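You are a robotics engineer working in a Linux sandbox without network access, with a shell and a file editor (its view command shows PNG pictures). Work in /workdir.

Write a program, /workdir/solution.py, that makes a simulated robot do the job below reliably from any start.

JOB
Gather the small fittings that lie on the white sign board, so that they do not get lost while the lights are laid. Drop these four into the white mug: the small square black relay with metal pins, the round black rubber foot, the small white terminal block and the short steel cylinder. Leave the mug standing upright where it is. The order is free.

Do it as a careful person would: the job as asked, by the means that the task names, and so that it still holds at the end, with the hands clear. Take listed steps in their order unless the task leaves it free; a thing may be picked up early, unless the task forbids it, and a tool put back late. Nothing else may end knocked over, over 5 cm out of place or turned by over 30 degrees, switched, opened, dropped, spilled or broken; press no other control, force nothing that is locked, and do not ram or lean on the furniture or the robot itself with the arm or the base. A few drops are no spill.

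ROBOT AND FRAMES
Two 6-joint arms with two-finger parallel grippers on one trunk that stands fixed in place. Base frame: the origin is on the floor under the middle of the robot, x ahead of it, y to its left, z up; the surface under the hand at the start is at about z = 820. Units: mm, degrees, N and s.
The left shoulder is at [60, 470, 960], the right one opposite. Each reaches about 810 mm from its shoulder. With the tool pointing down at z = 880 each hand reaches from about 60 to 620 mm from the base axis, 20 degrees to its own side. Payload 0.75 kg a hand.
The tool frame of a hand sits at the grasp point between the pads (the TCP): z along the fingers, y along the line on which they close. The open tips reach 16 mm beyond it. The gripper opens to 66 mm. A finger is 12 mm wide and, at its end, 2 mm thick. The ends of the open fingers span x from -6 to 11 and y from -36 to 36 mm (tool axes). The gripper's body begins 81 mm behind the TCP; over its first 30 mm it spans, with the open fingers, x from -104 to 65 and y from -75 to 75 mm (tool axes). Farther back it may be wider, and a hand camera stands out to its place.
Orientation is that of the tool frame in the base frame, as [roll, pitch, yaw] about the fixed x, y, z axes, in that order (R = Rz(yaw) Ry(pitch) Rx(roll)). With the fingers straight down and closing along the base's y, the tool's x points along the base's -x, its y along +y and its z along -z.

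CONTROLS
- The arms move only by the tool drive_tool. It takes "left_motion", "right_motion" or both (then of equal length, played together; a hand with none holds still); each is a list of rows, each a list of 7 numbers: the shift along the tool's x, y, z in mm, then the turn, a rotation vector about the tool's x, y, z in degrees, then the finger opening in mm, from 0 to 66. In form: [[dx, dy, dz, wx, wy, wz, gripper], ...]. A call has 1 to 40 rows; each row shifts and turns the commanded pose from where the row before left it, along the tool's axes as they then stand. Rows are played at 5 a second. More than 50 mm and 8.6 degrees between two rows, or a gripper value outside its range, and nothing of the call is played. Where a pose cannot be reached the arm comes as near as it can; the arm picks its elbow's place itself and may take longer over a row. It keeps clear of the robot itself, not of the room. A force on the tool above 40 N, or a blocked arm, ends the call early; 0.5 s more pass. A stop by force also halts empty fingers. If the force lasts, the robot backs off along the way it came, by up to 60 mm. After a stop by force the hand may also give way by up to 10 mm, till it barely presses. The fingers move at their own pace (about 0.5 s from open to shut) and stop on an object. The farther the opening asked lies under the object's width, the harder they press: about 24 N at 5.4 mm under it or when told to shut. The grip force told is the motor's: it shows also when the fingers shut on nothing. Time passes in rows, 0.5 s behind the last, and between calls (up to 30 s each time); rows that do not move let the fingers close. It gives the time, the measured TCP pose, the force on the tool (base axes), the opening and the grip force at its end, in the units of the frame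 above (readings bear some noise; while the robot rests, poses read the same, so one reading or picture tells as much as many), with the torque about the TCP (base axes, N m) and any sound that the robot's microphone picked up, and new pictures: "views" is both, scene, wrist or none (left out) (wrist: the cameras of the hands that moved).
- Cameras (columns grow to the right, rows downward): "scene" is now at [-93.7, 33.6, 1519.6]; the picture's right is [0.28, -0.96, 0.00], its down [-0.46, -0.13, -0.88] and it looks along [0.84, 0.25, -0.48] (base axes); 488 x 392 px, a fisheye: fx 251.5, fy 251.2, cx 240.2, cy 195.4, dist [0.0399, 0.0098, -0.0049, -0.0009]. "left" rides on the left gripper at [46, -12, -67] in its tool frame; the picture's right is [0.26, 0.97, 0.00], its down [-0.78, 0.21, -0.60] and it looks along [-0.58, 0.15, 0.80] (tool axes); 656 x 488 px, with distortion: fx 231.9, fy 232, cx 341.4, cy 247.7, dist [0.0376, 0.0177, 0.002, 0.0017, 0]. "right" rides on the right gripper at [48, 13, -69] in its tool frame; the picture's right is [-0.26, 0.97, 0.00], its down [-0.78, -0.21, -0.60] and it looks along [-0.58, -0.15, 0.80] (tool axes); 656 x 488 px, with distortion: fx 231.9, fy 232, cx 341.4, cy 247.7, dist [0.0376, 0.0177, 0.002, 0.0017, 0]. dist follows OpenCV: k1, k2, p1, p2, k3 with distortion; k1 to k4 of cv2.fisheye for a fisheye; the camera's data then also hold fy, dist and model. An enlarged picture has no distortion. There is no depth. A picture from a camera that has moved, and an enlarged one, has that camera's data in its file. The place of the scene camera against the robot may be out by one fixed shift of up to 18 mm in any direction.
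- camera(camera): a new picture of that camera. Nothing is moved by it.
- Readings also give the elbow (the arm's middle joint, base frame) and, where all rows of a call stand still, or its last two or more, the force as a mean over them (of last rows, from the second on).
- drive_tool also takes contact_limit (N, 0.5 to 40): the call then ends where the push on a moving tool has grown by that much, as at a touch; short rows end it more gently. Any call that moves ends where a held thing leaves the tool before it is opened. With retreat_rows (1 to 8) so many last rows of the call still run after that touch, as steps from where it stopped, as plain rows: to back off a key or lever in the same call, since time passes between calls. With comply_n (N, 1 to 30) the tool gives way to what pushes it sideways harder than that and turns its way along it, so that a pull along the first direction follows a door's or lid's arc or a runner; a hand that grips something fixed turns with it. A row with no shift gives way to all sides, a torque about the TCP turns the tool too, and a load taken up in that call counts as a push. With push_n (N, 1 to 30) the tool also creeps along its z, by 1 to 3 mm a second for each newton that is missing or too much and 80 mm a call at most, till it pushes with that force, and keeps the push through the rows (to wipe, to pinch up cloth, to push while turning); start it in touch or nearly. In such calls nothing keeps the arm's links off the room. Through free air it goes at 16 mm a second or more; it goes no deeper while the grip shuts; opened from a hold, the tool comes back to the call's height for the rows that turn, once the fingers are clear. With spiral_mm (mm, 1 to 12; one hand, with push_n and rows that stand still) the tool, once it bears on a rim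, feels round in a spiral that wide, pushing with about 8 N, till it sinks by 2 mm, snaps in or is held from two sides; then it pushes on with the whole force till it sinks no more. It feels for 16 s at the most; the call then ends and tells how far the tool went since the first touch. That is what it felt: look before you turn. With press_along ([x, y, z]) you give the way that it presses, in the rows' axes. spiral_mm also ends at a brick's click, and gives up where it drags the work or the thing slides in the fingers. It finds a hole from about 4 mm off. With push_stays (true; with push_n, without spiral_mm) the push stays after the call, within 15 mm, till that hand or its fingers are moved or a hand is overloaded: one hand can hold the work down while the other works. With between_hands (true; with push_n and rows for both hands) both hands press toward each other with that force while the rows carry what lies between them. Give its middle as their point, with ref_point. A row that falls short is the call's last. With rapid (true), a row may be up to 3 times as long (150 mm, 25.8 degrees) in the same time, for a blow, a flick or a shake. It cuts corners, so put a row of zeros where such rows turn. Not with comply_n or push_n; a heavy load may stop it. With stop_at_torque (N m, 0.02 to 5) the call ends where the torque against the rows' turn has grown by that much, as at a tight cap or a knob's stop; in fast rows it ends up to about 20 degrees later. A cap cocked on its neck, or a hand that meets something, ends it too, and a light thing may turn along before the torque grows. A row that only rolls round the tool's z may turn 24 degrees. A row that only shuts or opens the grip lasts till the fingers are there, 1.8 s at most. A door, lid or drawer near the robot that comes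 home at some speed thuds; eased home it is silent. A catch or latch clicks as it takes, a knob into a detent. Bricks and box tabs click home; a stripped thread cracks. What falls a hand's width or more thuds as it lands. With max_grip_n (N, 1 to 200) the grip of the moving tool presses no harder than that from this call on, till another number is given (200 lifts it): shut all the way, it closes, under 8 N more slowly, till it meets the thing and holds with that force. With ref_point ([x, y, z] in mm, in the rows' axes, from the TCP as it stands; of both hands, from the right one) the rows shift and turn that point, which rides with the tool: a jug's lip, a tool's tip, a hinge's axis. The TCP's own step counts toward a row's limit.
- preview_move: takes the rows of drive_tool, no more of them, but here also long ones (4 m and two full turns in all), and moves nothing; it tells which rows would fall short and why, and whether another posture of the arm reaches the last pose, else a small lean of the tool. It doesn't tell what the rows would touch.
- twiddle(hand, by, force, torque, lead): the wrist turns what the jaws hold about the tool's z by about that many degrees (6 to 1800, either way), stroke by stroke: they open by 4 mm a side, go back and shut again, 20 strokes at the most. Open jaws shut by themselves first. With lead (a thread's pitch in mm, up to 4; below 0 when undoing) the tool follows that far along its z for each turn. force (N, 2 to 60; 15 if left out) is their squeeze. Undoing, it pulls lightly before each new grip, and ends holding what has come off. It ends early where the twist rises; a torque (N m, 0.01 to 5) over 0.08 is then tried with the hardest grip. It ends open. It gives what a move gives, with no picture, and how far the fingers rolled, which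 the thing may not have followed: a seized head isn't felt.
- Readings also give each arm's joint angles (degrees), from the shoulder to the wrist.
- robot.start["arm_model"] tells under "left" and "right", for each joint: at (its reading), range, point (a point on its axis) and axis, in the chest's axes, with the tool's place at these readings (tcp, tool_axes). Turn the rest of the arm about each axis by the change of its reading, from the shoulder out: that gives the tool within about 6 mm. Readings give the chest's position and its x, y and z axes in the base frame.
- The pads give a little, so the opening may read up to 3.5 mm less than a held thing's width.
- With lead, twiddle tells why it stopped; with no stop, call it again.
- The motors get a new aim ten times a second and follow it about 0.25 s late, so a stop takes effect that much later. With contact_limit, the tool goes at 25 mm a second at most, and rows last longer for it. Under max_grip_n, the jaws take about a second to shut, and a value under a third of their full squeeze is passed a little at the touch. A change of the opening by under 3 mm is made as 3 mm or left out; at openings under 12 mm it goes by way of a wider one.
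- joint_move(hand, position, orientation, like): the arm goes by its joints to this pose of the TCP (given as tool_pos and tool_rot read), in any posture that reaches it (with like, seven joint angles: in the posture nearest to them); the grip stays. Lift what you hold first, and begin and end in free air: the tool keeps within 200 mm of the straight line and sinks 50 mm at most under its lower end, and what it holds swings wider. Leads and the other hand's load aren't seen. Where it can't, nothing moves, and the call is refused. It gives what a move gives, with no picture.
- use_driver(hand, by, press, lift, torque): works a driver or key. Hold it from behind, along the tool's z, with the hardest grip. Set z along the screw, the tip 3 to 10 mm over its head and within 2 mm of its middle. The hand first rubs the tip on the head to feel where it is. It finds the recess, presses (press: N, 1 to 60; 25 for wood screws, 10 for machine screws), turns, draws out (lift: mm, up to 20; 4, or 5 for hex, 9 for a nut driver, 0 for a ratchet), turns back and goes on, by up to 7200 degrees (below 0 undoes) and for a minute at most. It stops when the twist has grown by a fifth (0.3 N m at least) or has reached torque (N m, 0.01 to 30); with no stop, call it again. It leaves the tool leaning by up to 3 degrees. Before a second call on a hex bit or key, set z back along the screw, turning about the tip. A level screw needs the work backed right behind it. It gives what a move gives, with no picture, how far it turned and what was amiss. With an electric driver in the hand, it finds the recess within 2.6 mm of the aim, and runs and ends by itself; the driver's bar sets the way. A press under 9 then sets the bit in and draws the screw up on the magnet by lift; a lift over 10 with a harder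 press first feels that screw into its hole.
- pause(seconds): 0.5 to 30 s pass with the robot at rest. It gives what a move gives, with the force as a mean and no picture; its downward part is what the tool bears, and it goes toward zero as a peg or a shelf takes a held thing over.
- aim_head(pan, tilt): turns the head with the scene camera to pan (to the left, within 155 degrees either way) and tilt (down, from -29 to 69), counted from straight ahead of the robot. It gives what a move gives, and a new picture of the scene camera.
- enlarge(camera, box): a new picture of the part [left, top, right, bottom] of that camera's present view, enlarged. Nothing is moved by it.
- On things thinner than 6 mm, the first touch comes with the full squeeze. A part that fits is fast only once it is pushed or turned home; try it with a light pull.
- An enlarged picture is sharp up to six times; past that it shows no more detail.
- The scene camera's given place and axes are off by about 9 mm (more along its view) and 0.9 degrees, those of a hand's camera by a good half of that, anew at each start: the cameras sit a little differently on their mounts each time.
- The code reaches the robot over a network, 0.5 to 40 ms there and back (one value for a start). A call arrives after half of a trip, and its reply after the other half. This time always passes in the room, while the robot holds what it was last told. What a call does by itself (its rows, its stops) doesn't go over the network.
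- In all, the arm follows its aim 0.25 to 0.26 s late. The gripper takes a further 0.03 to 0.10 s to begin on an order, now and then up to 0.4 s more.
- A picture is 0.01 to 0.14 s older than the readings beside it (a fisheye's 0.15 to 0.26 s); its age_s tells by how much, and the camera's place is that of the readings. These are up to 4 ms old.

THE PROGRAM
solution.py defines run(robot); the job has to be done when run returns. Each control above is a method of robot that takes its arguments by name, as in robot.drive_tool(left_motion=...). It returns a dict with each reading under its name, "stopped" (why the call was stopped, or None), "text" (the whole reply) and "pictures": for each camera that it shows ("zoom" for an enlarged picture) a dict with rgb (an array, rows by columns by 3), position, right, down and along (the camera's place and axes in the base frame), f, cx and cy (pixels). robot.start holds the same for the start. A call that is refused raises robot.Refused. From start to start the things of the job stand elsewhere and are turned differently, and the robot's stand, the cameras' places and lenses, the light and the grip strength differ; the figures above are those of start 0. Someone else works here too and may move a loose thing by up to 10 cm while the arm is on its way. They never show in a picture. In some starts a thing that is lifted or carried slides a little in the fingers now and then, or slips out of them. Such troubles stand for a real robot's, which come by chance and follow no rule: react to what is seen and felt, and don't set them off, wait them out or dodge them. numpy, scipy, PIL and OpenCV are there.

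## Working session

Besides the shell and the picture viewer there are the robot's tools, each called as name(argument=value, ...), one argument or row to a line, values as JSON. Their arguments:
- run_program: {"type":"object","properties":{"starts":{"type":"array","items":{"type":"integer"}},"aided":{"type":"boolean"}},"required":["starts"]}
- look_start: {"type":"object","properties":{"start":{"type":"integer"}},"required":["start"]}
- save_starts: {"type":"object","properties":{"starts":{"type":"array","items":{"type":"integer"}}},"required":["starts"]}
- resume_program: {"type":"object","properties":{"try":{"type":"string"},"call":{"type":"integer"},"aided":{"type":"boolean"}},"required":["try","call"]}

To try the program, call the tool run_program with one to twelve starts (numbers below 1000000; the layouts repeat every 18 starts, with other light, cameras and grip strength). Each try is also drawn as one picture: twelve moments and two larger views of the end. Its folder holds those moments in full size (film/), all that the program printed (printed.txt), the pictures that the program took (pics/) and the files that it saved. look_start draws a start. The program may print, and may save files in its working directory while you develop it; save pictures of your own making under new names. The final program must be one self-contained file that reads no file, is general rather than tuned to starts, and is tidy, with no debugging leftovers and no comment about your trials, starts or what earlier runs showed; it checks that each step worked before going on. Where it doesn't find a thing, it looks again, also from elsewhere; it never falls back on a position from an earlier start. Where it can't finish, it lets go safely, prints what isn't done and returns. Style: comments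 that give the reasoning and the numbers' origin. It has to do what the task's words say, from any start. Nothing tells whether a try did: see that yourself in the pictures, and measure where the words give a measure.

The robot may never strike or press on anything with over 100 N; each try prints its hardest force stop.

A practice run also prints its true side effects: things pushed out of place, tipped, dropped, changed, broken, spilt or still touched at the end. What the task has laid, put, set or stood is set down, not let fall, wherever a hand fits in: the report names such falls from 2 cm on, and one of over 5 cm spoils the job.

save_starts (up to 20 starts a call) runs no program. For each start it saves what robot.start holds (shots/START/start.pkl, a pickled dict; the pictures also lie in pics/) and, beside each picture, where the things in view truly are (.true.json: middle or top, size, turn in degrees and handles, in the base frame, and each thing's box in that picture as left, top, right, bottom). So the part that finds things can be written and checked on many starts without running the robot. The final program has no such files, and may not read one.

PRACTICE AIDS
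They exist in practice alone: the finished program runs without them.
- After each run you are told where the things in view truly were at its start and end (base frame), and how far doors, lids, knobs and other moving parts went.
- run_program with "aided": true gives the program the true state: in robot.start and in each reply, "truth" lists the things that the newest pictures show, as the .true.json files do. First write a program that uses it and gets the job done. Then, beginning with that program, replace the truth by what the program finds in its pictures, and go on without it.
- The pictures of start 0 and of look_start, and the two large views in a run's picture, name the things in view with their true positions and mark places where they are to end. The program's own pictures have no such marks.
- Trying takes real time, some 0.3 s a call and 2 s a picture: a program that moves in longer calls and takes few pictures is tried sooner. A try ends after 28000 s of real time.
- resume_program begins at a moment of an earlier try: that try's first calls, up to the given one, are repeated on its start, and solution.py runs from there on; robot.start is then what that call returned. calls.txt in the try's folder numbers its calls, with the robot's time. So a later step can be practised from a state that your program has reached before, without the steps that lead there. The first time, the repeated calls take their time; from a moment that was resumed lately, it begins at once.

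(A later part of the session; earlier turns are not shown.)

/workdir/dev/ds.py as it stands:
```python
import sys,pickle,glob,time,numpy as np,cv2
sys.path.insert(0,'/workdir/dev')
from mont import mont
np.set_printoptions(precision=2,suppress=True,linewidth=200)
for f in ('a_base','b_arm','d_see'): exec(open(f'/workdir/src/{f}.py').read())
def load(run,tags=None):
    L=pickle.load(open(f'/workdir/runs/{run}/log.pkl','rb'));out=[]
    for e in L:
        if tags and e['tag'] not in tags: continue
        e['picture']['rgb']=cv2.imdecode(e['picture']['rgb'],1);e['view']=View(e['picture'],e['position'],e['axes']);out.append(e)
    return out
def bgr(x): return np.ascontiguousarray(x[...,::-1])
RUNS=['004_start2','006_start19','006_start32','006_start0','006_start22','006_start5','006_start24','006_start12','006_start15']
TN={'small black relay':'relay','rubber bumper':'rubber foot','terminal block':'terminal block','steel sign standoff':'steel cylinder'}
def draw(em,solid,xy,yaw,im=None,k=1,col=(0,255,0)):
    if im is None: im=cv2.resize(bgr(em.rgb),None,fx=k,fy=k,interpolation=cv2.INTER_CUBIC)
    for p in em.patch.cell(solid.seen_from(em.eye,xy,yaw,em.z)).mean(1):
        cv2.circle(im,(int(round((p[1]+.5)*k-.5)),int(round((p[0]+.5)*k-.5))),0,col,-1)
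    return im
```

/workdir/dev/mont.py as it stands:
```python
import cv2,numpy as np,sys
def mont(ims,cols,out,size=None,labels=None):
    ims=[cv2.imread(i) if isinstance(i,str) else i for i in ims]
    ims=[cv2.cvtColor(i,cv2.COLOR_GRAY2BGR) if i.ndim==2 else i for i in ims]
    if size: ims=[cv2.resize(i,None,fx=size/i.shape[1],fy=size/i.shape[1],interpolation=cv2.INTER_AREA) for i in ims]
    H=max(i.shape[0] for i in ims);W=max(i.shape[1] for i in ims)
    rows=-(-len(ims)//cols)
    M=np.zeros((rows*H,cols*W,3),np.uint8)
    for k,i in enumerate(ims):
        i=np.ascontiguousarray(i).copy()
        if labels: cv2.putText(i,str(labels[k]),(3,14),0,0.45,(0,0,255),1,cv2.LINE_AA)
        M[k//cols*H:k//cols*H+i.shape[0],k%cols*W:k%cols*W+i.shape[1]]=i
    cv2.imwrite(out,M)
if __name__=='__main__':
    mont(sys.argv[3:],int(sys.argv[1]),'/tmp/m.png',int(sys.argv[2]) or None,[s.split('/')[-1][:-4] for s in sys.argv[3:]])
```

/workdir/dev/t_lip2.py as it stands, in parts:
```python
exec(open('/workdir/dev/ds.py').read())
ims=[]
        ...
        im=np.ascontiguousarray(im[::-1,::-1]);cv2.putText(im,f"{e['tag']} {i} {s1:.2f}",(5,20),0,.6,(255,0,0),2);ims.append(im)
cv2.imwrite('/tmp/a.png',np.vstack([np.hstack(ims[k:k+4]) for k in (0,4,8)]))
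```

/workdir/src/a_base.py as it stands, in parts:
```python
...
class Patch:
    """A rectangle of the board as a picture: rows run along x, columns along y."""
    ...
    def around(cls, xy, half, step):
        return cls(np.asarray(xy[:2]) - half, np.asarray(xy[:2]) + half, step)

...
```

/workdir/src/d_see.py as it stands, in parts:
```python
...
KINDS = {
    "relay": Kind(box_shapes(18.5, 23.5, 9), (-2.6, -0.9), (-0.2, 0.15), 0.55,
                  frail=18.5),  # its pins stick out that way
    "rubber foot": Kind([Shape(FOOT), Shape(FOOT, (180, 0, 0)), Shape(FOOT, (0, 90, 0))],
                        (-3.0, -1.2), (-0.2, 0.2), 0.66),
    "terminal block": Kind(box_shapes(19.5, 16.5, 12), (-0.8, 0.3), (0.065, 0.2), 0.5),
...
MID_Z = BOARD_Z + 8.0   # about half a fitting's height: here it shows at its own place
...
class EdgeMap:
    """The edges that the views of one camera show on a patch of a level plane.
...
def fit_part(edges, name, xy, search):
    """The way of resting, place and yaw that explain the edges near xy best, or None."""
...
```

run_program(
  starts=[118,119,120,121,122,123],
  aided=true,
)

```text
start 118: the program ran to its end; ended at 565 s after 293 calls; force stops 0; side effects: none; picture: runs/009_start118/film.png
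truly, at the start (base frame, mm): small black relay middle [569.0, 181.0, 824.0], turned 165.0 degrees; mug middle [434.0, 27.0, 867.0], turned 144.0 degrees; terminal block middle [651.0, -148.0, 826.0], turned -137.0 degrees; rubber bumper middle [624.0, 234.0, 824.0], turned -27.0 degrees; steel sign standoff middle [368.0, -143.0, 829.0], turned -116.0 degrees; curled blue liner scrap middle [405.0, -419.0, 834.0], its own corners [[438.0, -492.0, 837.0], [435.0, -389.0, 829.0], [439.0, -387.0, 827.0], [438.0, -487.0, 837.0]], 66% lying open
truly, at the end (base frame, mm): small black relay middle [443.0, 23.0, 831.0], turned 124.0 degrees; mug middle [434.0, 26.0, 867.0], turned 144.0 degrees; terminal block middle [464.0, 32.0, 837.0], turned 156.0 degrees; rubber bumper middle [446.0, -2.0, 831.0], turned -54.0 degrees; steel sign standoff middle [463.0, 8.0, 837.0], turned 120.0 degrees; curled blue liner scrap middle [405.0, -419.0, 834.0], its own corners [[438.0, -492.0, 837.0], [435.0, -389.0, 829.0], [439.0, -387.0, 827.0], [438.0, -487.0, 837.0]], 66% lying open; self-adhesive light strip middle [533.0, -390.0, 829.0], its own corners [[502.0, -395.0, 821.0], [881.0, -255.0, 823.0], [881.0, -255.0, 829.0], [500.0, -400.0, 821.0]], 98% lying open; blue backing liner middle [535.0, -390.0, 829.0], its own corners [[462.0, -379.0, 826.0], [880.0, -254.0, 823.0], [880.0, -254.0, 829.0], [461.0, -383.0, 822.0]], 99% lying open
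truly, parts that move: black smartphone side button slides from 0 (shut) to 1 (open) mm: -0 at the start, -0 to -0 on the way, -0 at the end
Setback: the relay is no longer between the fingers
Setback: the rubber foot is no longer between the fingers
Setback: the terminal block is no longer between the fingers
Setback: the steel cylinder is no longer between the fingers
Setback: the mug is not where it stood
The relay is in the mug.
The rubber foot is in the mug.
The terminal block is in the mug.
The steel cylinder is in the mug.

start 119: the program ran to its end; ended at 1053 s after 467 calls; force stops 0; side effects: none; picture: runs/009_start119/film.png
truly, at the start (base frame, mm): small black relay middle [453.0, 251.0, 824.0], turned 109.0 degrees; mug middle [528.0, 55.0, 867.0], turned -145.0 degrees; terminal block middle [636.0, -123.0, 826.0], turned -93.0 degrees; rubber bumper middle [415.0, 191.0, 824.0], turned 93.0 degrees; steel sign standoff middle [368.0, 18.0, 829.0], turned 38.0 degrees; curled blue liner scrap middle [405.0, -319.0, 834.0], its own corners [[438.0, -392.0, 837.0], [435.0, -289.0, 829.0], [439.0, -287.0, 827.0], [438.0, -387.0, 837.0]], 66% lying open; self-adhesive light strip middle [533.0, -290.0, 829.0], its own corners [[502.0, -295.0, 821.0], [881.0, -155.0, 823.0], [881.0, -155.0, 829.0], [500.0, -300.0, 821.0]], 98% lying open; blue backing liner middle [535.0, -290.0, 829.0], its own corners [[462.0, -279.0, 826.0], [880.0, -154.0, 823.0], [880.0, -154.0, 829.0], [461.0, -283.0, 822.0]], 99% lying open
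truly, at the end (base frame, mm): small black relay middle [525.0, 72.0, 831.0], turned -42.0 degrees; mug middle [528.0, 55.0, 867.0], turned -145.0 degrees; terminal block middle [563.0, 70.0, 833.0], turned -131.0 degrees; rubber bumper middle [543.0, 58.0, 831.0], turned 46.0 degrees; steel sign standoff middle [550.0, 85.0, 836.0], turned 51.0 degrees; curled blue liner scrap middle [405.0, -319.0, 834.0], its own corners [[438.0, -392.0, 837.0], [435.0, -289.0, 829.0], [439.0, -287.0, 827.0], [438.0, -387.0, 837.0]], 66% lying open; self-adhesive light strip middle [533.0, -290.0, 829.0], its own corners [[502.0, -295.0, 821.0], [881.0, -155.0, 823.0], [881.0, -155.0, 829.0], [500.0, -300.0, 821.0]], 98% lying open; blue backing liner middle [535.0, -290.0, 829.0], its own corners [[462.0, -279.0, 826.0], [880.0, -154.0, 823.0], [880.0, -154.0, 829.0], [461.0, -283.0, 822.0]], 99% lying open
truly, parts that move: black smartphone side button slides from 0 (shut) to 1 (open) mm: -0 at the start, -0 to -0 on the way, -0 at the end
Setback: the rubber foot is no longer between the fingers
Setback: the steel cylinder is no longer between the fingers
Setback: the relay is no longer between the fingers
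Setback: the steel cylinder is not where it was seen
Setback: the steel cylinder is not where it was seen
Setback: the terminal block is no longer between the fingers
Setback: the relay is not where it was seen
The relay is in the mug.
The rubber foot is in the mug.
The terminal block is in the mug.
The steel cylinder is in the mug.

start 120: the program ran to its end; ended at 823 s after 320 calls; force stops 0; side effects: standoff on the floor; picture: runs/009_start120/film.png
truly, at the start (base frame, mm): small black relay middle [464.0, 118.0, 824.0], turned 34.0 degrees; mug middle [483.0, 8.0, 867.0], turned 4.0 degrees; terminal block middle [504.0, -71.0, 826.0], turned 91.0 degrees; rubber bumper middle [606.0, 260.0, 824.0], turned 37.0 degrees; steel sign standoff middle [409.0, 95.0, 829.0], turned 141.0 degrees; curled blue liner scrap middle [405.0, -369.0, 834.0], its own corners [[438.0, -442.0, 837.0], [435.0, -339.0, 829.0], [439.0, -337.0, 827.0], [438.0, -437.0, 837.0]], 66% lying open; self-adhesive light strip middle [533.0, -340.0, 829.0], its own corners [[502.0, -345.0, 821.0], [881.0, -205.0, 823.0], [881.0, -205.0, 829.0], [500.0, -350.0, 821.0]], 98% lying open; blue backing liner middle [535.0, -340.0, 829.0], its own corners [[462.0, -329.0, 826.0], [880.0, -204.0, 823.0], [880.0, -204.0, 829.0], [461.0, -333.0, 822.0]], 99% lying open
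truly, at the end (base frame, mm): 
truly, parts that move: black smartphone side button slides from 0 (shut) to 1 (open) mm: -0 at the start, -0 to -0 on the way, -0 at the end
Setback: the rubber foot is no longer between the fingers
Setback: the steel cylinder is no longer between the fingers
Setback: the terminal block is no longer between the fingers
Setback: the steel cylinder is not where it was seen
Setback: the relay is no longer between the fingers
The relay is in the mug.
The rubber foot is in the mug.
Not done: the terminal block still lies on the board.
The steel cylinder slipped over the mug and is not on the board; it seems to be in the mug.

start 121: the program ran to its end; ended at 850 s after 354 calls; force stops 0; side effects: none; picture: runs/009_start121/film.png
truly, at the start (base frame, mm): mug middle [491.0, -45.0, 867.0], turned -89.0 degrees; terminal block middle [640.0, -168.0, 826.0], turned -170.0 degrees; steel sign standoff middle [585.0, -102.0, 829.0], turned -171.0 degrees; curled blue liner scrap middle [455.0, -419.0, 834.0], its own corners [[488.0, -492.0, 837.0], [485.0, -389.0, 829.0], [489.0, -387.0, 827.0], [488.0, -487.0, 837.0]], 66% lying open
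truly, at the end (base frame, mm): small black relay middle [474.0, -23.0, 831.0], turned -160.0 degrees; mug middle [491.0, -45.0, 867.0], turned -89.0 degrees; terminal block middle [575.0, -398.0, 829.0], turned 153.0 degrees; rubber bumper middle [512.0, -22.0, 831.0], turned 100.0 degrees; curled blue liner scrap middle [454.0, -418.0, 835.0], its own corners [[488.0, -492.0, 838.0], [483.0, -385.0, 830.0], [487.0, -383.0, 827.0], [487.0, -487.0, 837.0]], 68% lying open; self-adhesive light strip middle [584.0, -390.0, 829.0], its own corners [[552.0, -395.0, 821.0], [931.0, -255.0, 823.0], [931.0, -255.0, 829.0], [551.0, -399.0, 821.0]], 99% lying open; blue backing liner middle [585.0, -390.0, 829.0], its own corners [[512.0, -378.0, 824.0], [930.0, -254.0, 823.0], [930.0, -254.0, 829.0], [511.0, -383.0, 821.0]], 100% lying open
truly, parts that move: black smartphone side button slides from 0 (shut) to 1 (open) mm: -0 at the start, -0 to -0 on the way, -0 at the end
Setback: the terminal block is not where it was seen
Setback: the relay is no longer between the fingers
Setback: the rubber foot is no longer between the fingers
Setback: the terminal block is no longer between the fingers
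Setback: the steel cylinder is no longer between the fingers
The relay is in the mug.
The rubber foot is in the mug.
The terminal block slipped over the mug and is not on the board; it seems to be in the mug.
The steel cylinder is in the mug.

start 122: the program ran to its end; ended at 470 s after 307 calls; force stops 0; side effects: none; picture: runs/009_start122/film.png
truly, at the start (base frame, mm): small black relay middle [398.0, 231.0, 825.0], turned 26.0 degrees; mug middle [492.0, 66.0, 867.0], turned 71.0 degrees; terminal block middle [461.0, -37.0, 826.0], turned -134.0 degrees; rubber bumper middle [570.0, 223.0, 824.0], turned 36.0 degrees; steel sign standoff middle [455.0, -87.0, 829.0], turned -107.0 degrees; curled blue liner scrap middle [405.0, -319.0, 834.0], its own corners [[438.0, -392.0, 837.0], [435.0, -289.0, 829.0], [439.0, -287.0, 827.0], [438.0, -387.0, 837.0]], 66% lying open; self-adhesive light strip middle [533.0, -290.0, 829.0], its own corners [[502.0, -295.0, 821.0], [881.0, -155.0, 823.0], [881.0, -155.0, 829.0], [500.0, -300.0, 821.0]], 98% lying open; blue backing liner middle [535.0, -290.0, 829.0], its own corners [[462.0, -279.0, 826.0], [880.0, -154.0, 823.0], [880.0, -154.0, 829.0], [461.0, -283.0, 822.0]], 99% lying open
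truly, at the end (base frame, mm): small black relay middle [490.0, 62.0, 839.0], turned 138.0 degrees; mug middle [492.0, 66.0, 867.0], turned 71.0 degrees; terminal block middle [508.0, 52.0, 837.0], turned 88.0 degrees; rubber bumper middle [489.0, 42.0, 836.0], turned 50.0 degrees; steel sign standoff middle [478.0, 52.0, 836.0], turned 11.0 degrees; curled blue liner scrap middle [405.0, -319.0, 834.0], its own corners [[438.0, -392.0, 837.0], [435.0, -289.0, 829.0], [439.0, -287.0, 827.0], [438.0, -387.0, 837.0]], 66% lying open; self-adhesive light strip middle [533.0, -290.0, 829.0], its own corners [[502.0, -295.0, 821.0], [881.0, -155.0, 823.0], [881.0, -155.0, 829.0], [500.0, -300.0, 821.0]], 98% lying open; blue backing liner middle [535.0, -290.0, 829.0], its own corners [[462.0, -279.0, 826.0], [880.0, -154.0, 823.0], [880.0, -154.0, 829.0], [461.0, -283.0, 822.0]], 99% lying open
truly, parts that move: black smartphone side button slides from 0 (shut) to 1 (open) mm: -0 at the start, -0 to -0 on the way, -0 at the end
Setback: the rubber foot is no longer between the fingers
Setback: the steel cylinder is not where it was seen
Setback: the steel cylinder is no longer between the fingers
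Setback: the relay is no longer between the fingers
Setback: the terminal block is no longer between the fingers
Setback: the left hand did not get down to its place
The relay is in the mug.
The rubber foot is in the mug.
The terminal block is in the mug.
The steel cylinder is in the mug.

start 123: the program ran to its end; ended at 825 s after 350 calls; force stops 6, the hardest at 40 N; side effects: none; picture: runs/009_start123/film.png
truly, at the start (base frame, mm): small black relay middle [360.0, 197.0, 824.0], turned 155.0 degrees; mug middle [588.0, 50.0, 867.0], turned 0.0 degrees; terminal block middle [488.0, -6.0, 826.0], turned 10.0 degrees; rubber bumper middle [525.0, 124.0, 824.0], turned -75.0 degrees; steel sign standoff middle [460.0, 66.0, 829.0], turned 139.0 degrees; curled blue liner scrap middle [405.0, -369.0, 834.0], its own corners [[438.0, -442.0, 837.0], [435.0, -339.0, 829.0], [439.0, -337.0, 827.0], [438.0, -437.0, 837.0]], 66% lying open
truly, at the end (base frame, mm): small black relay middle [586.0, 35.0, 831.0], turned -42.0 degrees; mug middle [588.0, 50.0, 867.0], turned 0.0 degrees; terminal block middle [568.0, 49.0, 837.0], turned 17.0 degrees; rubber bumper middle [630.0, 129.0, 831.0], turned -84.0 degrees; curled blue liner scrap middle [405.0, -369.0, 834.0], its own corners [[438.0, -442.0, 837.0], [435.0, -339.0, 829.0], [439.0, -337.0, 827.0], [438.0, -437.0, 837.0]], 66% lying open; self-adhesive light strip middle [533.0, -340.0, 829.0], its own corners [[502.0, -345.0, 821.0], [881.0, -205.0, 823.0], [881.0, -205.0, 829.0], [500.0, -350.0, 821.0]], 98% lying open; blue backing liner middle [535.0, -340.0, 829.0], its own corners [[462.0, -329.0, 826.0], [880.0, -204.0, 823.0], [880.0, -204.0, 829.0],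 [461.0, -333.0, 822.0]], 99% lying open
truly, parts that move: black smartphone side button slides from 0 (shut) to 1 (open) mm: -0 at the start, -0 to -0 on the way, -0 at the end
Setback: the relay is no longer between the fingers
Setback: the steel cylinder is no longer between the fingers
Setback: stopped in row 3 (left hand): the force on the tool passed its limit at 40 N (the readings are from after the stop); the commanded pose is now the measured one
Setback: stopped in row 3 (left hand): the force on the tool passed its limit at 40 N (the readings are from after the stop); the commanded pose is now the measured one
Setback: the rubber foot is no longer between the fingers
Setback: stopped in row 2 (left hand): the force on the tool passed its limit at 40 N (the readings are from after the stop); the commanded pose is now the measured one
Setback: stopped in row 3 (left hand): the force on the tool passed its limit at 40 N (the readings are from after the stop); the commanded pose is now the measured one
Setback: stopped in row 5 (left hand): the force on the tool passed its limit at 40 N (the readings are from after the stop); the commanded pose is now the measured one
Setback: stopped in row 5 (left hand): the force on the tool passed its limit at 40 N (the readings are from after the stop); the commanded pose is now the measured one
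The relay is in the mug.
The rubber foot slipped over the mug and is not on the board; it seems to be in the mug.
The terminal block is in the mug.
The steel cylinder is in the mug.
```

```bash
cd /workdir; for s in 123 120; do echo == $s; grep -v '  mug\|  grip\|width' runs/009_start$s/trace.txt | cut -c1-260 | sed 's/the force on the tool.*//'; done
```

```text
== 123
 104|  53 cal [  1.2  -0.7  -0.4 -28.2  12.1  20.9] [array([-1.1, -0.7,  1.3,  2.3,  0.4,  1.7]), array([-0.8, -0.3,  0.3,  3.3,  1.1, -1.3])]
 137|  53 board [564.  53.] [  0.   5. 355.] ['relay0 [354.  197.5] 158 m0.20', 'steel0 [453.5  68. ] 0 m0.25', 'termi0 [482.   -2.5] 8 m0.21', 'rubbe0 [518.5 126. ] 0 m0.20']
 137|  53 TRUTH [('relay', [360.0, 197.0, 824.0], 155.0, 0), ('termi', [488.0, -6.0, 826.0], 10.0, 0), ('rubbe', [525.0, 124.0, 824.0], -75.0, 0), ('steel', [460.0, 66.0, 829.0], 139.0, 0)]
 138|  53 pick relay0 [354.  197.5] 158 m0.20 l [355. 197. 835. -23.   0.] o54 c0.0
 160|  73   seen relay0 [353.5 199. ] 158 m0.27 [-0.5  1.5]
 165|  78   down [355. 198. 835. -23.   0.] S408 miss [-0.4 -0.7 -1.3] tip 0.2 [3.1, -2.9, 5.3]
 178|  87 INJECTED slip relay [431.2 144.6 975.7]
 184|  91 PRINT Setback: the relay is no longer between the fingers
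 249| 114 board [564.  53.] [  0.   5. 355.] ['steel0 [453.5  68. ] 0 m0.25', 'termi0 [482.   -2.5] 8 m0.20', 'relay0 [501.5 111.5] 15 m0.06', 'rubbe0 [522.9 124.1] 0 m0.14']
 249| 114 TRUTH [('relay', [388.0, 180.0, 968.0], 151.0, 35), ('termi', [488.0, -6.0, 826.0], 10.0, 0), ('rubbe', [525.0, 124.0, 824.0], -75.0, 0), ('steel', [460.0, 66.0, 829.0], 139.0, 0)]
 251| 114 pick steel0 [453.5  68. ] 0 m0.25 l [453.  68. 841. -46.  15.] o49 c0.5
 270| 125   seen steel0 [455.   68.5] 0 m0.17 [1.5 0.5]
 275| 128   down [455.  69. 841. -45.  15.] S517 miss [-0.5 -0.6 -1.9] tip 5.8 [0.3, -1.0, 4.4]
 293| 137 INJECTED slip steel cylinder [414.6 138.  971.4]
 298| 140 PRINT Setback: the steel cylinder is no longer between the fingers
 374| 166 board [564.  53.] [  0.   5. 355.] ['steel1 [241.5 286.5] 135 m0.10', 'termi0 [482.   -2.5] 8 m0.22', 'relay0 [501.5 112. ] 15 m0.07', 'rubbe0 [522.9 124.1] 0 m0.13']
 374| 166 TRUTH [('relay', [388.0, 180.0, 968.0], 151.0, 35), ('termi', [488.0, -6.0, 826.0], 10.0, 0), ('rubbe', [525.0, 124.0, 824.0], -75.0, 0), ('steel', [460.0, 66.0, 829.0], 139.0, 0)]
 376| 166 pick relay0 [501.5 112. ] 15 m0.07 l [499. 112. 836.   5.  25.] o54 c4.1
 399| 179   seen relay0 [504.  112.5] 22 m0.01 [2.5 0.5]
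 406| 184   down [501. 112. 836.  12.  30.] S514 miss [ 0.9  0.8 -0.3] tip -0.7 [2.4, -4.7, 8.1]
 438| 200 pick termi0 [482.   -2.5] 8 m0.22 l [480.  -2. 837.  -2.  30.] o46 c4.2
 441| 203 PRINT Setback: stopped in row 3 (left hand): 
 444| 205 PRINT Setback: stopped in row 3 (left hand): 
 472| 212 board [567.  50.] [  0.   5. 355.] ['steel1 [241.5 286.5] 135 m0.10', 'termi0 [482.   -2.5] 8 m0.21', 'rubbe0 [532.5 132.5] 0 m0.22']
 472| 212 TRUTH [('relay', [579.0, 41.0, 831.0], -36.0, 180), ('termi', [488.0, -6.0, 826.0], 10.0, 0), ('rubbe', [540.0, 131.0, 824.0], -104.0, 0), ('steel', [247.0, 288.0, 830.0], -134.0, 90)]
 474| 212 pick rubbe0 [532.5 132.5] 0 m0.22 l [532. 134. 836. -66.  20.] o49 c1.2
 501| 232   seen rubbe0 [534.5 133.5] 0 m0.17 [2. 1.]
 505| 235   down [534. 135. 836. -65.  20.] S526 miss [-1.4 -0.1 -1.8] tip 0.7 [4.7, -1.9, 6.3]
 523| 244 INJECTED slip rubber foot [546.  101.2 975.2]
 527| 246 PRINT Setback: the rubber foot is no longer between the fingers
 719| 356 board [564.  53.] [0. 5.] ['steel1 [241.5 286.5] 135 m0.10', 'termi0 [482.   -2.5] 8 m0.21']
 719| 356 TRUTH [('relay', [579.0, 41.0, 831.0], -36.0, 180), ('termi', [488.0, -6.0, 826.0], 10.0, 0), ('rubbe', [630.0, 129.0, 831.0], -84.0, 54), ('steel', [247.0, 288.0, 830.0], -134.0, 90)]
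 720| 356 pick steel1 [241.5 286.5] 135 m0.10 l [243. 286. 840. -35.   0.] o35 c6.5
 745| 372   seen steel1 [239. 288.] 135 m0.06 [-2.5  1.5]
 748| 375   down [240. 287. 840. -35.   0.] S269 miss [ 0.6 -0.1  0.7] tip 3.3 [3.4, -1.9, 8.0]
 778| 391 pick termi0 [482.   -2.5] 8 m0.21 l [480.  -2. 837.  -2.  30.] o46 c9.2
 790| 396   seen termi0 [483.5  -3.5] 8 m0.27 [ 1.5 -1. ]
 795| 399   down [481.  -3. 837.  -2.  30.] S571 miss [ 0.7 -0.6  0.5] tip -1.1 [4.9, -9.6, 10.4]
 804| 404 PRINT Setback: stopped in row 2 (left hand): 
 808| 406 PRINT Setback: stopped in row 3 (left hand): 
 992| 510 PRINT Setback: stopped in row 5 (left hand): 
1220| 650 PRINT Setback: stopped in row 5 (left hand): 
1494| 820 board [568.  50.] [5.] []
1494| 820 TRUTH [('relay', [586.0, 35.0, 831.0], -42.0, 180), ('termi', [568.0, 49.0, 837.0], 17.0, 90), ('rubbe', [630.0, 129.0, 831.0], -84.0, 54), ('steel', [554.0, 59.0, 837.0], -46.0, 180)]
1501| 825 PRINT The relay is in the mug.
1501| 825 PRINT The rubber foot slipped over the mug and is not on the board; it seems to be in the mug.
1501| 825 PRINT The terminal block is in the mug.
1501| 825 PRINT The steel cylinder is in the mug.
== 120
 104|  53 cal [ 0.5  0.8 -0.8 -6.6  9.7  1.1] [array([-0.1, -0.2,  0.4,  3.5, -2.5,  1.6]), array([-0.8, -0. ,  0.2, -0.5,  3.5,  5.2])]
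 138|  53 board [462.  -3.] [0. 5.] ['steel0 [407.  86.] 0 m0.22', 'relay0 [462.5 108.5] 30 m0.18', 'termi0 [499. -80.] 90 m0.24', 'rubbe0 [606.5 246. ] 0 m0.22']
 138|  53 TRUTH [('relay', [464.0, 118.0, 824.0], 34.0, 0), ('termi', [504.0, -71.0, 826.0], 91.0, 0), ('rubbe', [606.0, 260.0, 824.0], 37.0, 0), ('steel', [409.0, 95.0, 829.0], 141.0, 0)]
 139|  53 pick rubbe0 [606.5 246. ] 0 m0.22 l [606. 246. 836. -22.  10.] o49 c0.4
 168|  81   seen rubbe0 [610.5 247. ] 0 m0.25 [4. 1.]
 173|  85   down [610. 247. 836. -22.  15.] S546 miss [-0.  -0.5 -0.6] tip -0.5 [5.1, -1.8, 8.1]
 192|  95 INJECTED slip rubber foot [554.9 156.  973.9]
 196|  98 PRINT Setback: the rubber foot is no longer between the fingers
 239| 104 board [462.  -3.] [0. 5.] ['steel0 [407.  86.] 0 m0.22', 'relay0 [462.5 108.5] 30 m0.17', 'termi0 [499. -80.] 90 m0.25', 'rubbe1 [634.5 192. ] 0 m0.20']
 239| 104 TRUTH [('relay', [464.0, 118.0, 824.0], 34.0, 0), ('termi', [504.0, -71.0, 826.0], 91.0, 0), ('rubbe', [635.0, 205.0, 824.0], 82.0, 180), ('steel', [409.0, 95.0, 829.0], 141.0, 0)]
 240| 104 pick steel0 [407.  86.] 0 m0.22 l [407.  86. 841. -63.  15.] o49 c0.7
 271| 126   seen steel0 [408.5  86.5] 0 m0.24 [1.5 0.5]
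 274| 129   down [408.  87. 841. -63.  15.] S474 miss [ 0.  -0.2 -0.1] tip 4.0 [2.8, -2.8, 6.2]
 293| 138 INJECTED slip steel cylinder [384.5 104.8 974.5]
 298| 141 PRINT Setback: the steel cylinder is no longer between the fingers
 489| 250 board [462.  -3.] [0. 5.] ['relay0 [462.5 108.5] 30 m0.17', 'termi0 [499. -80.] 90 m0.23', 'rubbe1 [634.5 192. ] 0 m0.21']
 489| 250 TRUTH [('relay', [464.0, 118.0, 824.0], 34.0, 0), ('termi', [504.0, -71.0, 826.0], 91.0, 0), ('rubbe', [635.0, 205.0, 824.0], 82.0, 180), ('steel', [10.0, 129.0, 9.0], 60.0, 90)]
 490| 250 pick rubbe1 [634.5 192. ] 0 m0.21 l [632. 193. 836. -26.  25.] o49 c1.3
 516| 268   seen rubbe1 [638. 192.] 0 m0.18 [3.5 0. ]
 527| 276   down [636. 193. 836. -26.  25.] S558 miss [-1.8 -0.5 -2.1] tip 1.0 [2.9, -1.7, 6.1]
 554| 289 pick termi0 [499. -80.] 90 m0.23 r [499. -82. 837.  90.  25.] o46 c1.7
 579| 303   seen termi0 [500.5 -79.5] 90 m0.28 [1.5 0.5]
 583| 307   down [500. -81. 837.  90.  25.] S539 miss [-2.2  0.6 -1.9] tip 1.3 [5.4, 3.3, 5.6]
 599| 315 INJECTED slip terminal block [486.1 -52.2 976.1]
 602| 318 PRINT Setback: the terminal block is no longer between the fingers
 742| 397 board [462.  -2.] [0. 5.] ['relay0 [462.5 108.5] 30 m0.18', 'termi0 [504.5 -37.1] 142 m0.25', 'steel1 [606.4 109.8] 150 m0.05']
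 742| 397 TRUTH [('relay', [464.0, 118.0, 824.0], 34.0, 0), ('termi', [503.0, -59.0, 964.0], 79.0, 15), ('rubbe', [464.0, 5.0, 831.0], 58.0, 180), ('steel', [10.0, 129.0, 9.0], 60.0, 90)]
 744| 397 pick steel1 [606.4 109.8] 150 m0.05 l [605. 111. 841. -30.  30.] o49 c1.9
 771| 418 PRINT Setback: the steel cylinder is not where it was seen
 960| 529 board [462.  -3.] [0. 5.] ['relay0 [462. 109.] 30 m0.15', 'termi0 [504.  -37.1] 142 m0.21']
 960| 529 TRUTH [('relay', [464.0, 118.0, 824.0], 34.0, 0), ('termi', [503.0, -59.0, 964.0], 79.0, 15), ('rubbe', [464.0, 5.0, 831.0], 58.0, 180), ('steel', [10.0, 129.0, 9.0], 60.0, 90)]
 962| 529 pick relay0 [462. 109.] 30 m0.15 l [466. 112. 835.  40. -20.] o54 c2.7
 989| 547   seen relay0 [466.  110.5] 30 m0.17 [4.  1.5]
 997| 553   down [469. 113. 835.  40. -15.] S558 miss [0.3 0.5 0.3] tip -1.3 [6.0, -2.5, 6.2]
1013| 561 INJECTED slip relay [413.1 114.  976.3]
1017| 564 PRINT Setback: the relay is no longer between the fingers
1200| 675 board [462.  -3.] [0. 5.] ['relay0 [457.5 128.5] 8 m0.23', 'termi0 [504.  -37.1] 142 m0.22']
1200| 675 TRUTH [('relay', [464.0, 118.0, 824.0], 34.0, 0), ('termi', [503.0, -59.0, 964.0], 79.0, 15), ('rubbe', [464.0, 5.0, 831.0], 58.0, 180), ('steel', [10.0, 129.0, 9.0], 60.0, 90)]
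1201| 675 pick relay0 [457.5 128.5] 8 m0.23 l [457. 129. 836. -83.  15.] o48 c2.6
1223| 690   seen relay0 [458.5 128. ] 8 m0.19 [ 1.  -0.5]
1228| 695   down [458. 129. 836. -82.  15.] S492 miss [1.7 0.6 0. ] tip -1.1 [3.8, -2.2, 6.0]
1426| 814 board [463.  -4.] [0. 5.] ['termi0 [504.5 -37.1] 142 m0.23']
1426| 814 TRUTH [('relay', [464.0, 118.0, 824.0], 34.0, 0), ('termi', [503.0, -59.0, 964.0], 79.0, 15), ('rubbe', [464.0, 5.0, 831.0], 58.0, 180), ('steel', [10.0, 129.0, 9.0], 60.0, 90)]
1439| 823 PRINT The relay is in the mug.
1439| 823 PRINT The rubber foot is in the mug.
1439| 823 PRINT Not done: the terminal block still lies on the board.
1439| 823 PRINT The steel cylinder slipped over the mug and is not on the board; it seems to be in the mug.
```

```bash
cd /workdir; for s in 118 119 122; do echo == $s; grep -v '  grip\|width' runs/009_start$s/trace.txt | cut -c1-230 | grep -B4 -A2 'not where\|not get down'; done
```

```text
== 118
 762| 364   mug True [449.  22.]
 768| 368   mug True [443.  30.]
 769| 368   seen steel1 [475. -70.] 30 m0.03 [-3.5  2. ]
 775| 373   down [475. -71. 841. 120.  20.] S568 miss [ 0.6 -1.5  1. ] tip 2.9 [6.2, 3.6, 5.3]
 789| 380 PRINT Setback: the mug is not where it stood
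 792| 381   mug True [455.  19.]
1106| 556 board [455.  19.] [ 20.  25.  30.  35.  40.  45.  50.  55.  65.  70.  75. 105. 110. 115. 120. 125. 130. 135. 140. 145. 150. 240. 245. 250. 255. 260. 290. 295. 300. 305. 310. 315. 320. 325. 330. 335.] []
== 119
 646| 334   down [400.  36. 839.  56.  30.] S512 miss [ 0.1 -0.5 -1.7] tip 4.1 [0.5, 1.9, 7.5]
 651| 338 pick steel1 [398.6  36.3] 146 m0.11 l [399.  36. 841. -34.  10.] o49 c0.3
 667| 350   mug False [538.  61.]
 672| 353   mug False [538.  61.]
 673| 353 PRINT Setback: the steel cylinder is not where it was seen
 877| 470 board [538.  61.] [215.] ['termi0 [ 627.5 -127. ] 82 m0.18', 'steel1 [585.7 -79.7] 30 m0.00']
 877| 470 TRUTH [('relay', [446.0, 268.0, 825.0], -46.0, 177), ('termi', [636.0, -123.0, 826.0], -93.0, 0), ('rubbe', [545.0, 63.0, 831.0], 45.0, 0), ('steel', [399.0, 32.0, 830.0], 58.0, 90)]
 878| 470 pick steel1 [585.7 -79.7] 30 m0.00 r [584. -81. 841.  30.  30.] o49 c1.9
 884| 474   mug True [537.  59.]
 888| 477   mug True [537.  59.]
 889| 477 PRINT Setback: the steel cylinder is not where it was seen
1085| 592 board [537.  59.] [215.] ['termi0 [ 627.5 -127. ] 82 m0.18', 'steel1 [398.5  25.5] 150 m0.05']
1085| 592 TRUTH [('relay', [446.0, 268.0, 825.0], -46.0, 177), ('termi', [636.0, -123.0, 826.0], -93.0, 0), ('rubbe', [545.0, 63.0, 831.0], 45.0, 0), ('steel', [399.0, 32.0, 830.0], 58.0, 90)]
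--
1555| 869 TRUTH [('relay', [446.0, 268.0, 825.0], -46.0, 177), ('termi', [563.0, 70.0, 833.0], -131.0, 0), ('rubbe', [542.0, 59.0, 831.0], 46.0, 0), ('steel', [549.0, 85.0, 836.0], 46.0, 90)]
1555| 869 pick relay1 [584.2 -71.7] 120 m0.01 r [584. -72. 841.  30.  30.] o48 c9.0
1581| 886   mug True [537.  59.]
1585| 888   mug True [537.  59.]
1586| 888 PRINT Setback: the relay is not where it was seen
1802|1019 board [537.  59.] [215.] ['relay0 [442.  261.5] 135 m0.07']
1802|1019 TRUTH [('relay', [446.0, 268.0, 825.0], -46.0, 177), ('termi', [563.0, 70.0, 833.0], -131.0, 0), ('rubbe', [542.0, 59.0, 831.0], 46.0, 0), ('steel', [549.0, 85.0, 836.0], 46.0, 90)]
== 122
 262| 100 TRUTH [('relay', [398.0, 231.0, 825.0], 26.0, 3), ('termi', [461.0, -37.0, 826.0], -134.0, 0), ('rubbe', [630.0, 112.0, 824.0], 41.0, 180), ('steel', [455.0, -87.0, 829.0], -107.0, 0)]
 263| 100 pick steel0 [452.5 -78. ] 0 m0.16 r [453. -77. 840.  30.   5.] o49 c0.1
 293| 122   mug True [481.  57.]
 304| 128   mug True [481.  57.]
 304| 128 PRINT Setback: the steel cylinder is not where it was seen
 340| 136 board [481.  57.] [70. 75.] ['relay0 [388.5 237. ] 30 m0.17', 'termi0 [457.5 -28. ] 45 m0.19', 'steel0 [531. -71.] 0 m0.19', 'rubbe1 [623.5 124.5] 0 m0.05']
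 340| 136 TRUTH [('relay', [398.0, 231.0, 825.0], 26.0, 3), ('termi', [461.0, -37.0, 826.0], -134.0, 0), ('rubbe', [630.0, 112.0, 824.0], 41.0, 180), ('steel', [534.0, -82.0, 829.0], -108.0, 0)]
--
 735| 340 pick rubbe1 [623.5 125. ] 0 m0.04 l [622. 129. 839. -61.  35.] o35 c11.4
 767| 363   mug True [481.  57.]
 771| 366   mug True [481.  58.]
 772| 366   seen rubbe1 [626.  121.5] 0 m0.14 [ 2.5 -3.5]
 786| 375 PRINT Setback: the left hand did not get down to its place
 825| 384 board [481.  58.] [70. 75.] ['termi0 [540.  -7.] 0 m0.24', 'rubbe1 [623.  124.5] 0 m0.06']
 825| 384 TRUTH [('relay', [491.0, 61.0, 839.0], 138.0, 90), ('termi', [466.0, -32.0, 968.0], -135.0, 15), ('rubbe', [630.0, 112.0, 824.0], 41.0, 180), ('steel', [478.0, 52.0, 836.0], 12.0, 180)]
```

```bash
cd /workdir; cat > dev/t_lying.py <<'E'
exec(open('/workdir/dev/ds.py').read())
ims=[];lab=[]
for run in ('009_start118','009_start119','009_start120','009_start121','009_start122','009_start123'):
    L=load(run,('hand',))
    for i,e in enumerate(L):
        if e['tool'][0][2]>900: continue
        T=e['truth'];k=min(T,key=lambda k:np.linalg.norm(np.array(T[k]['centre'][:2])-e['aim'][:2]))
        d=np.linalg.norm(np.array(T[k]['centre'][:2])-e['aim'][:2])
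        if d<20 and T[k].get('tilt',0)<10: continue
        name={'relay':'relay','rubbe':'rubber foot','termi':'terminal block','steel':'steel cylinder'}[k] if d<20 else 'steel cylinder'
        xy=e['aim'][:2];edges=EdgeMap([e['view']],Patch.around(xy,55,.5),MID_Z)
        p=fit_part(edges,name,xy,16);p=p and fit_part(edges,name,p.xy,4)
        im=draw(edges,p.shape,p.xy,p.yaw) if p else bgr(edges.rgb)
        ims.append(im[::-1,::-1]);lab.append(f"{run[-3:]} {k if d<20 else 'none'} t{T[k].get('tilt')} "+(f"{KINDS[name].shapes.index(p.shape)} {p.margin:.2f}" if p else '-'))
mont(ims,6,'/tmp/a.png',None,lab)
E
python3 dev/t_lying.py
```

```text
(no output)
```

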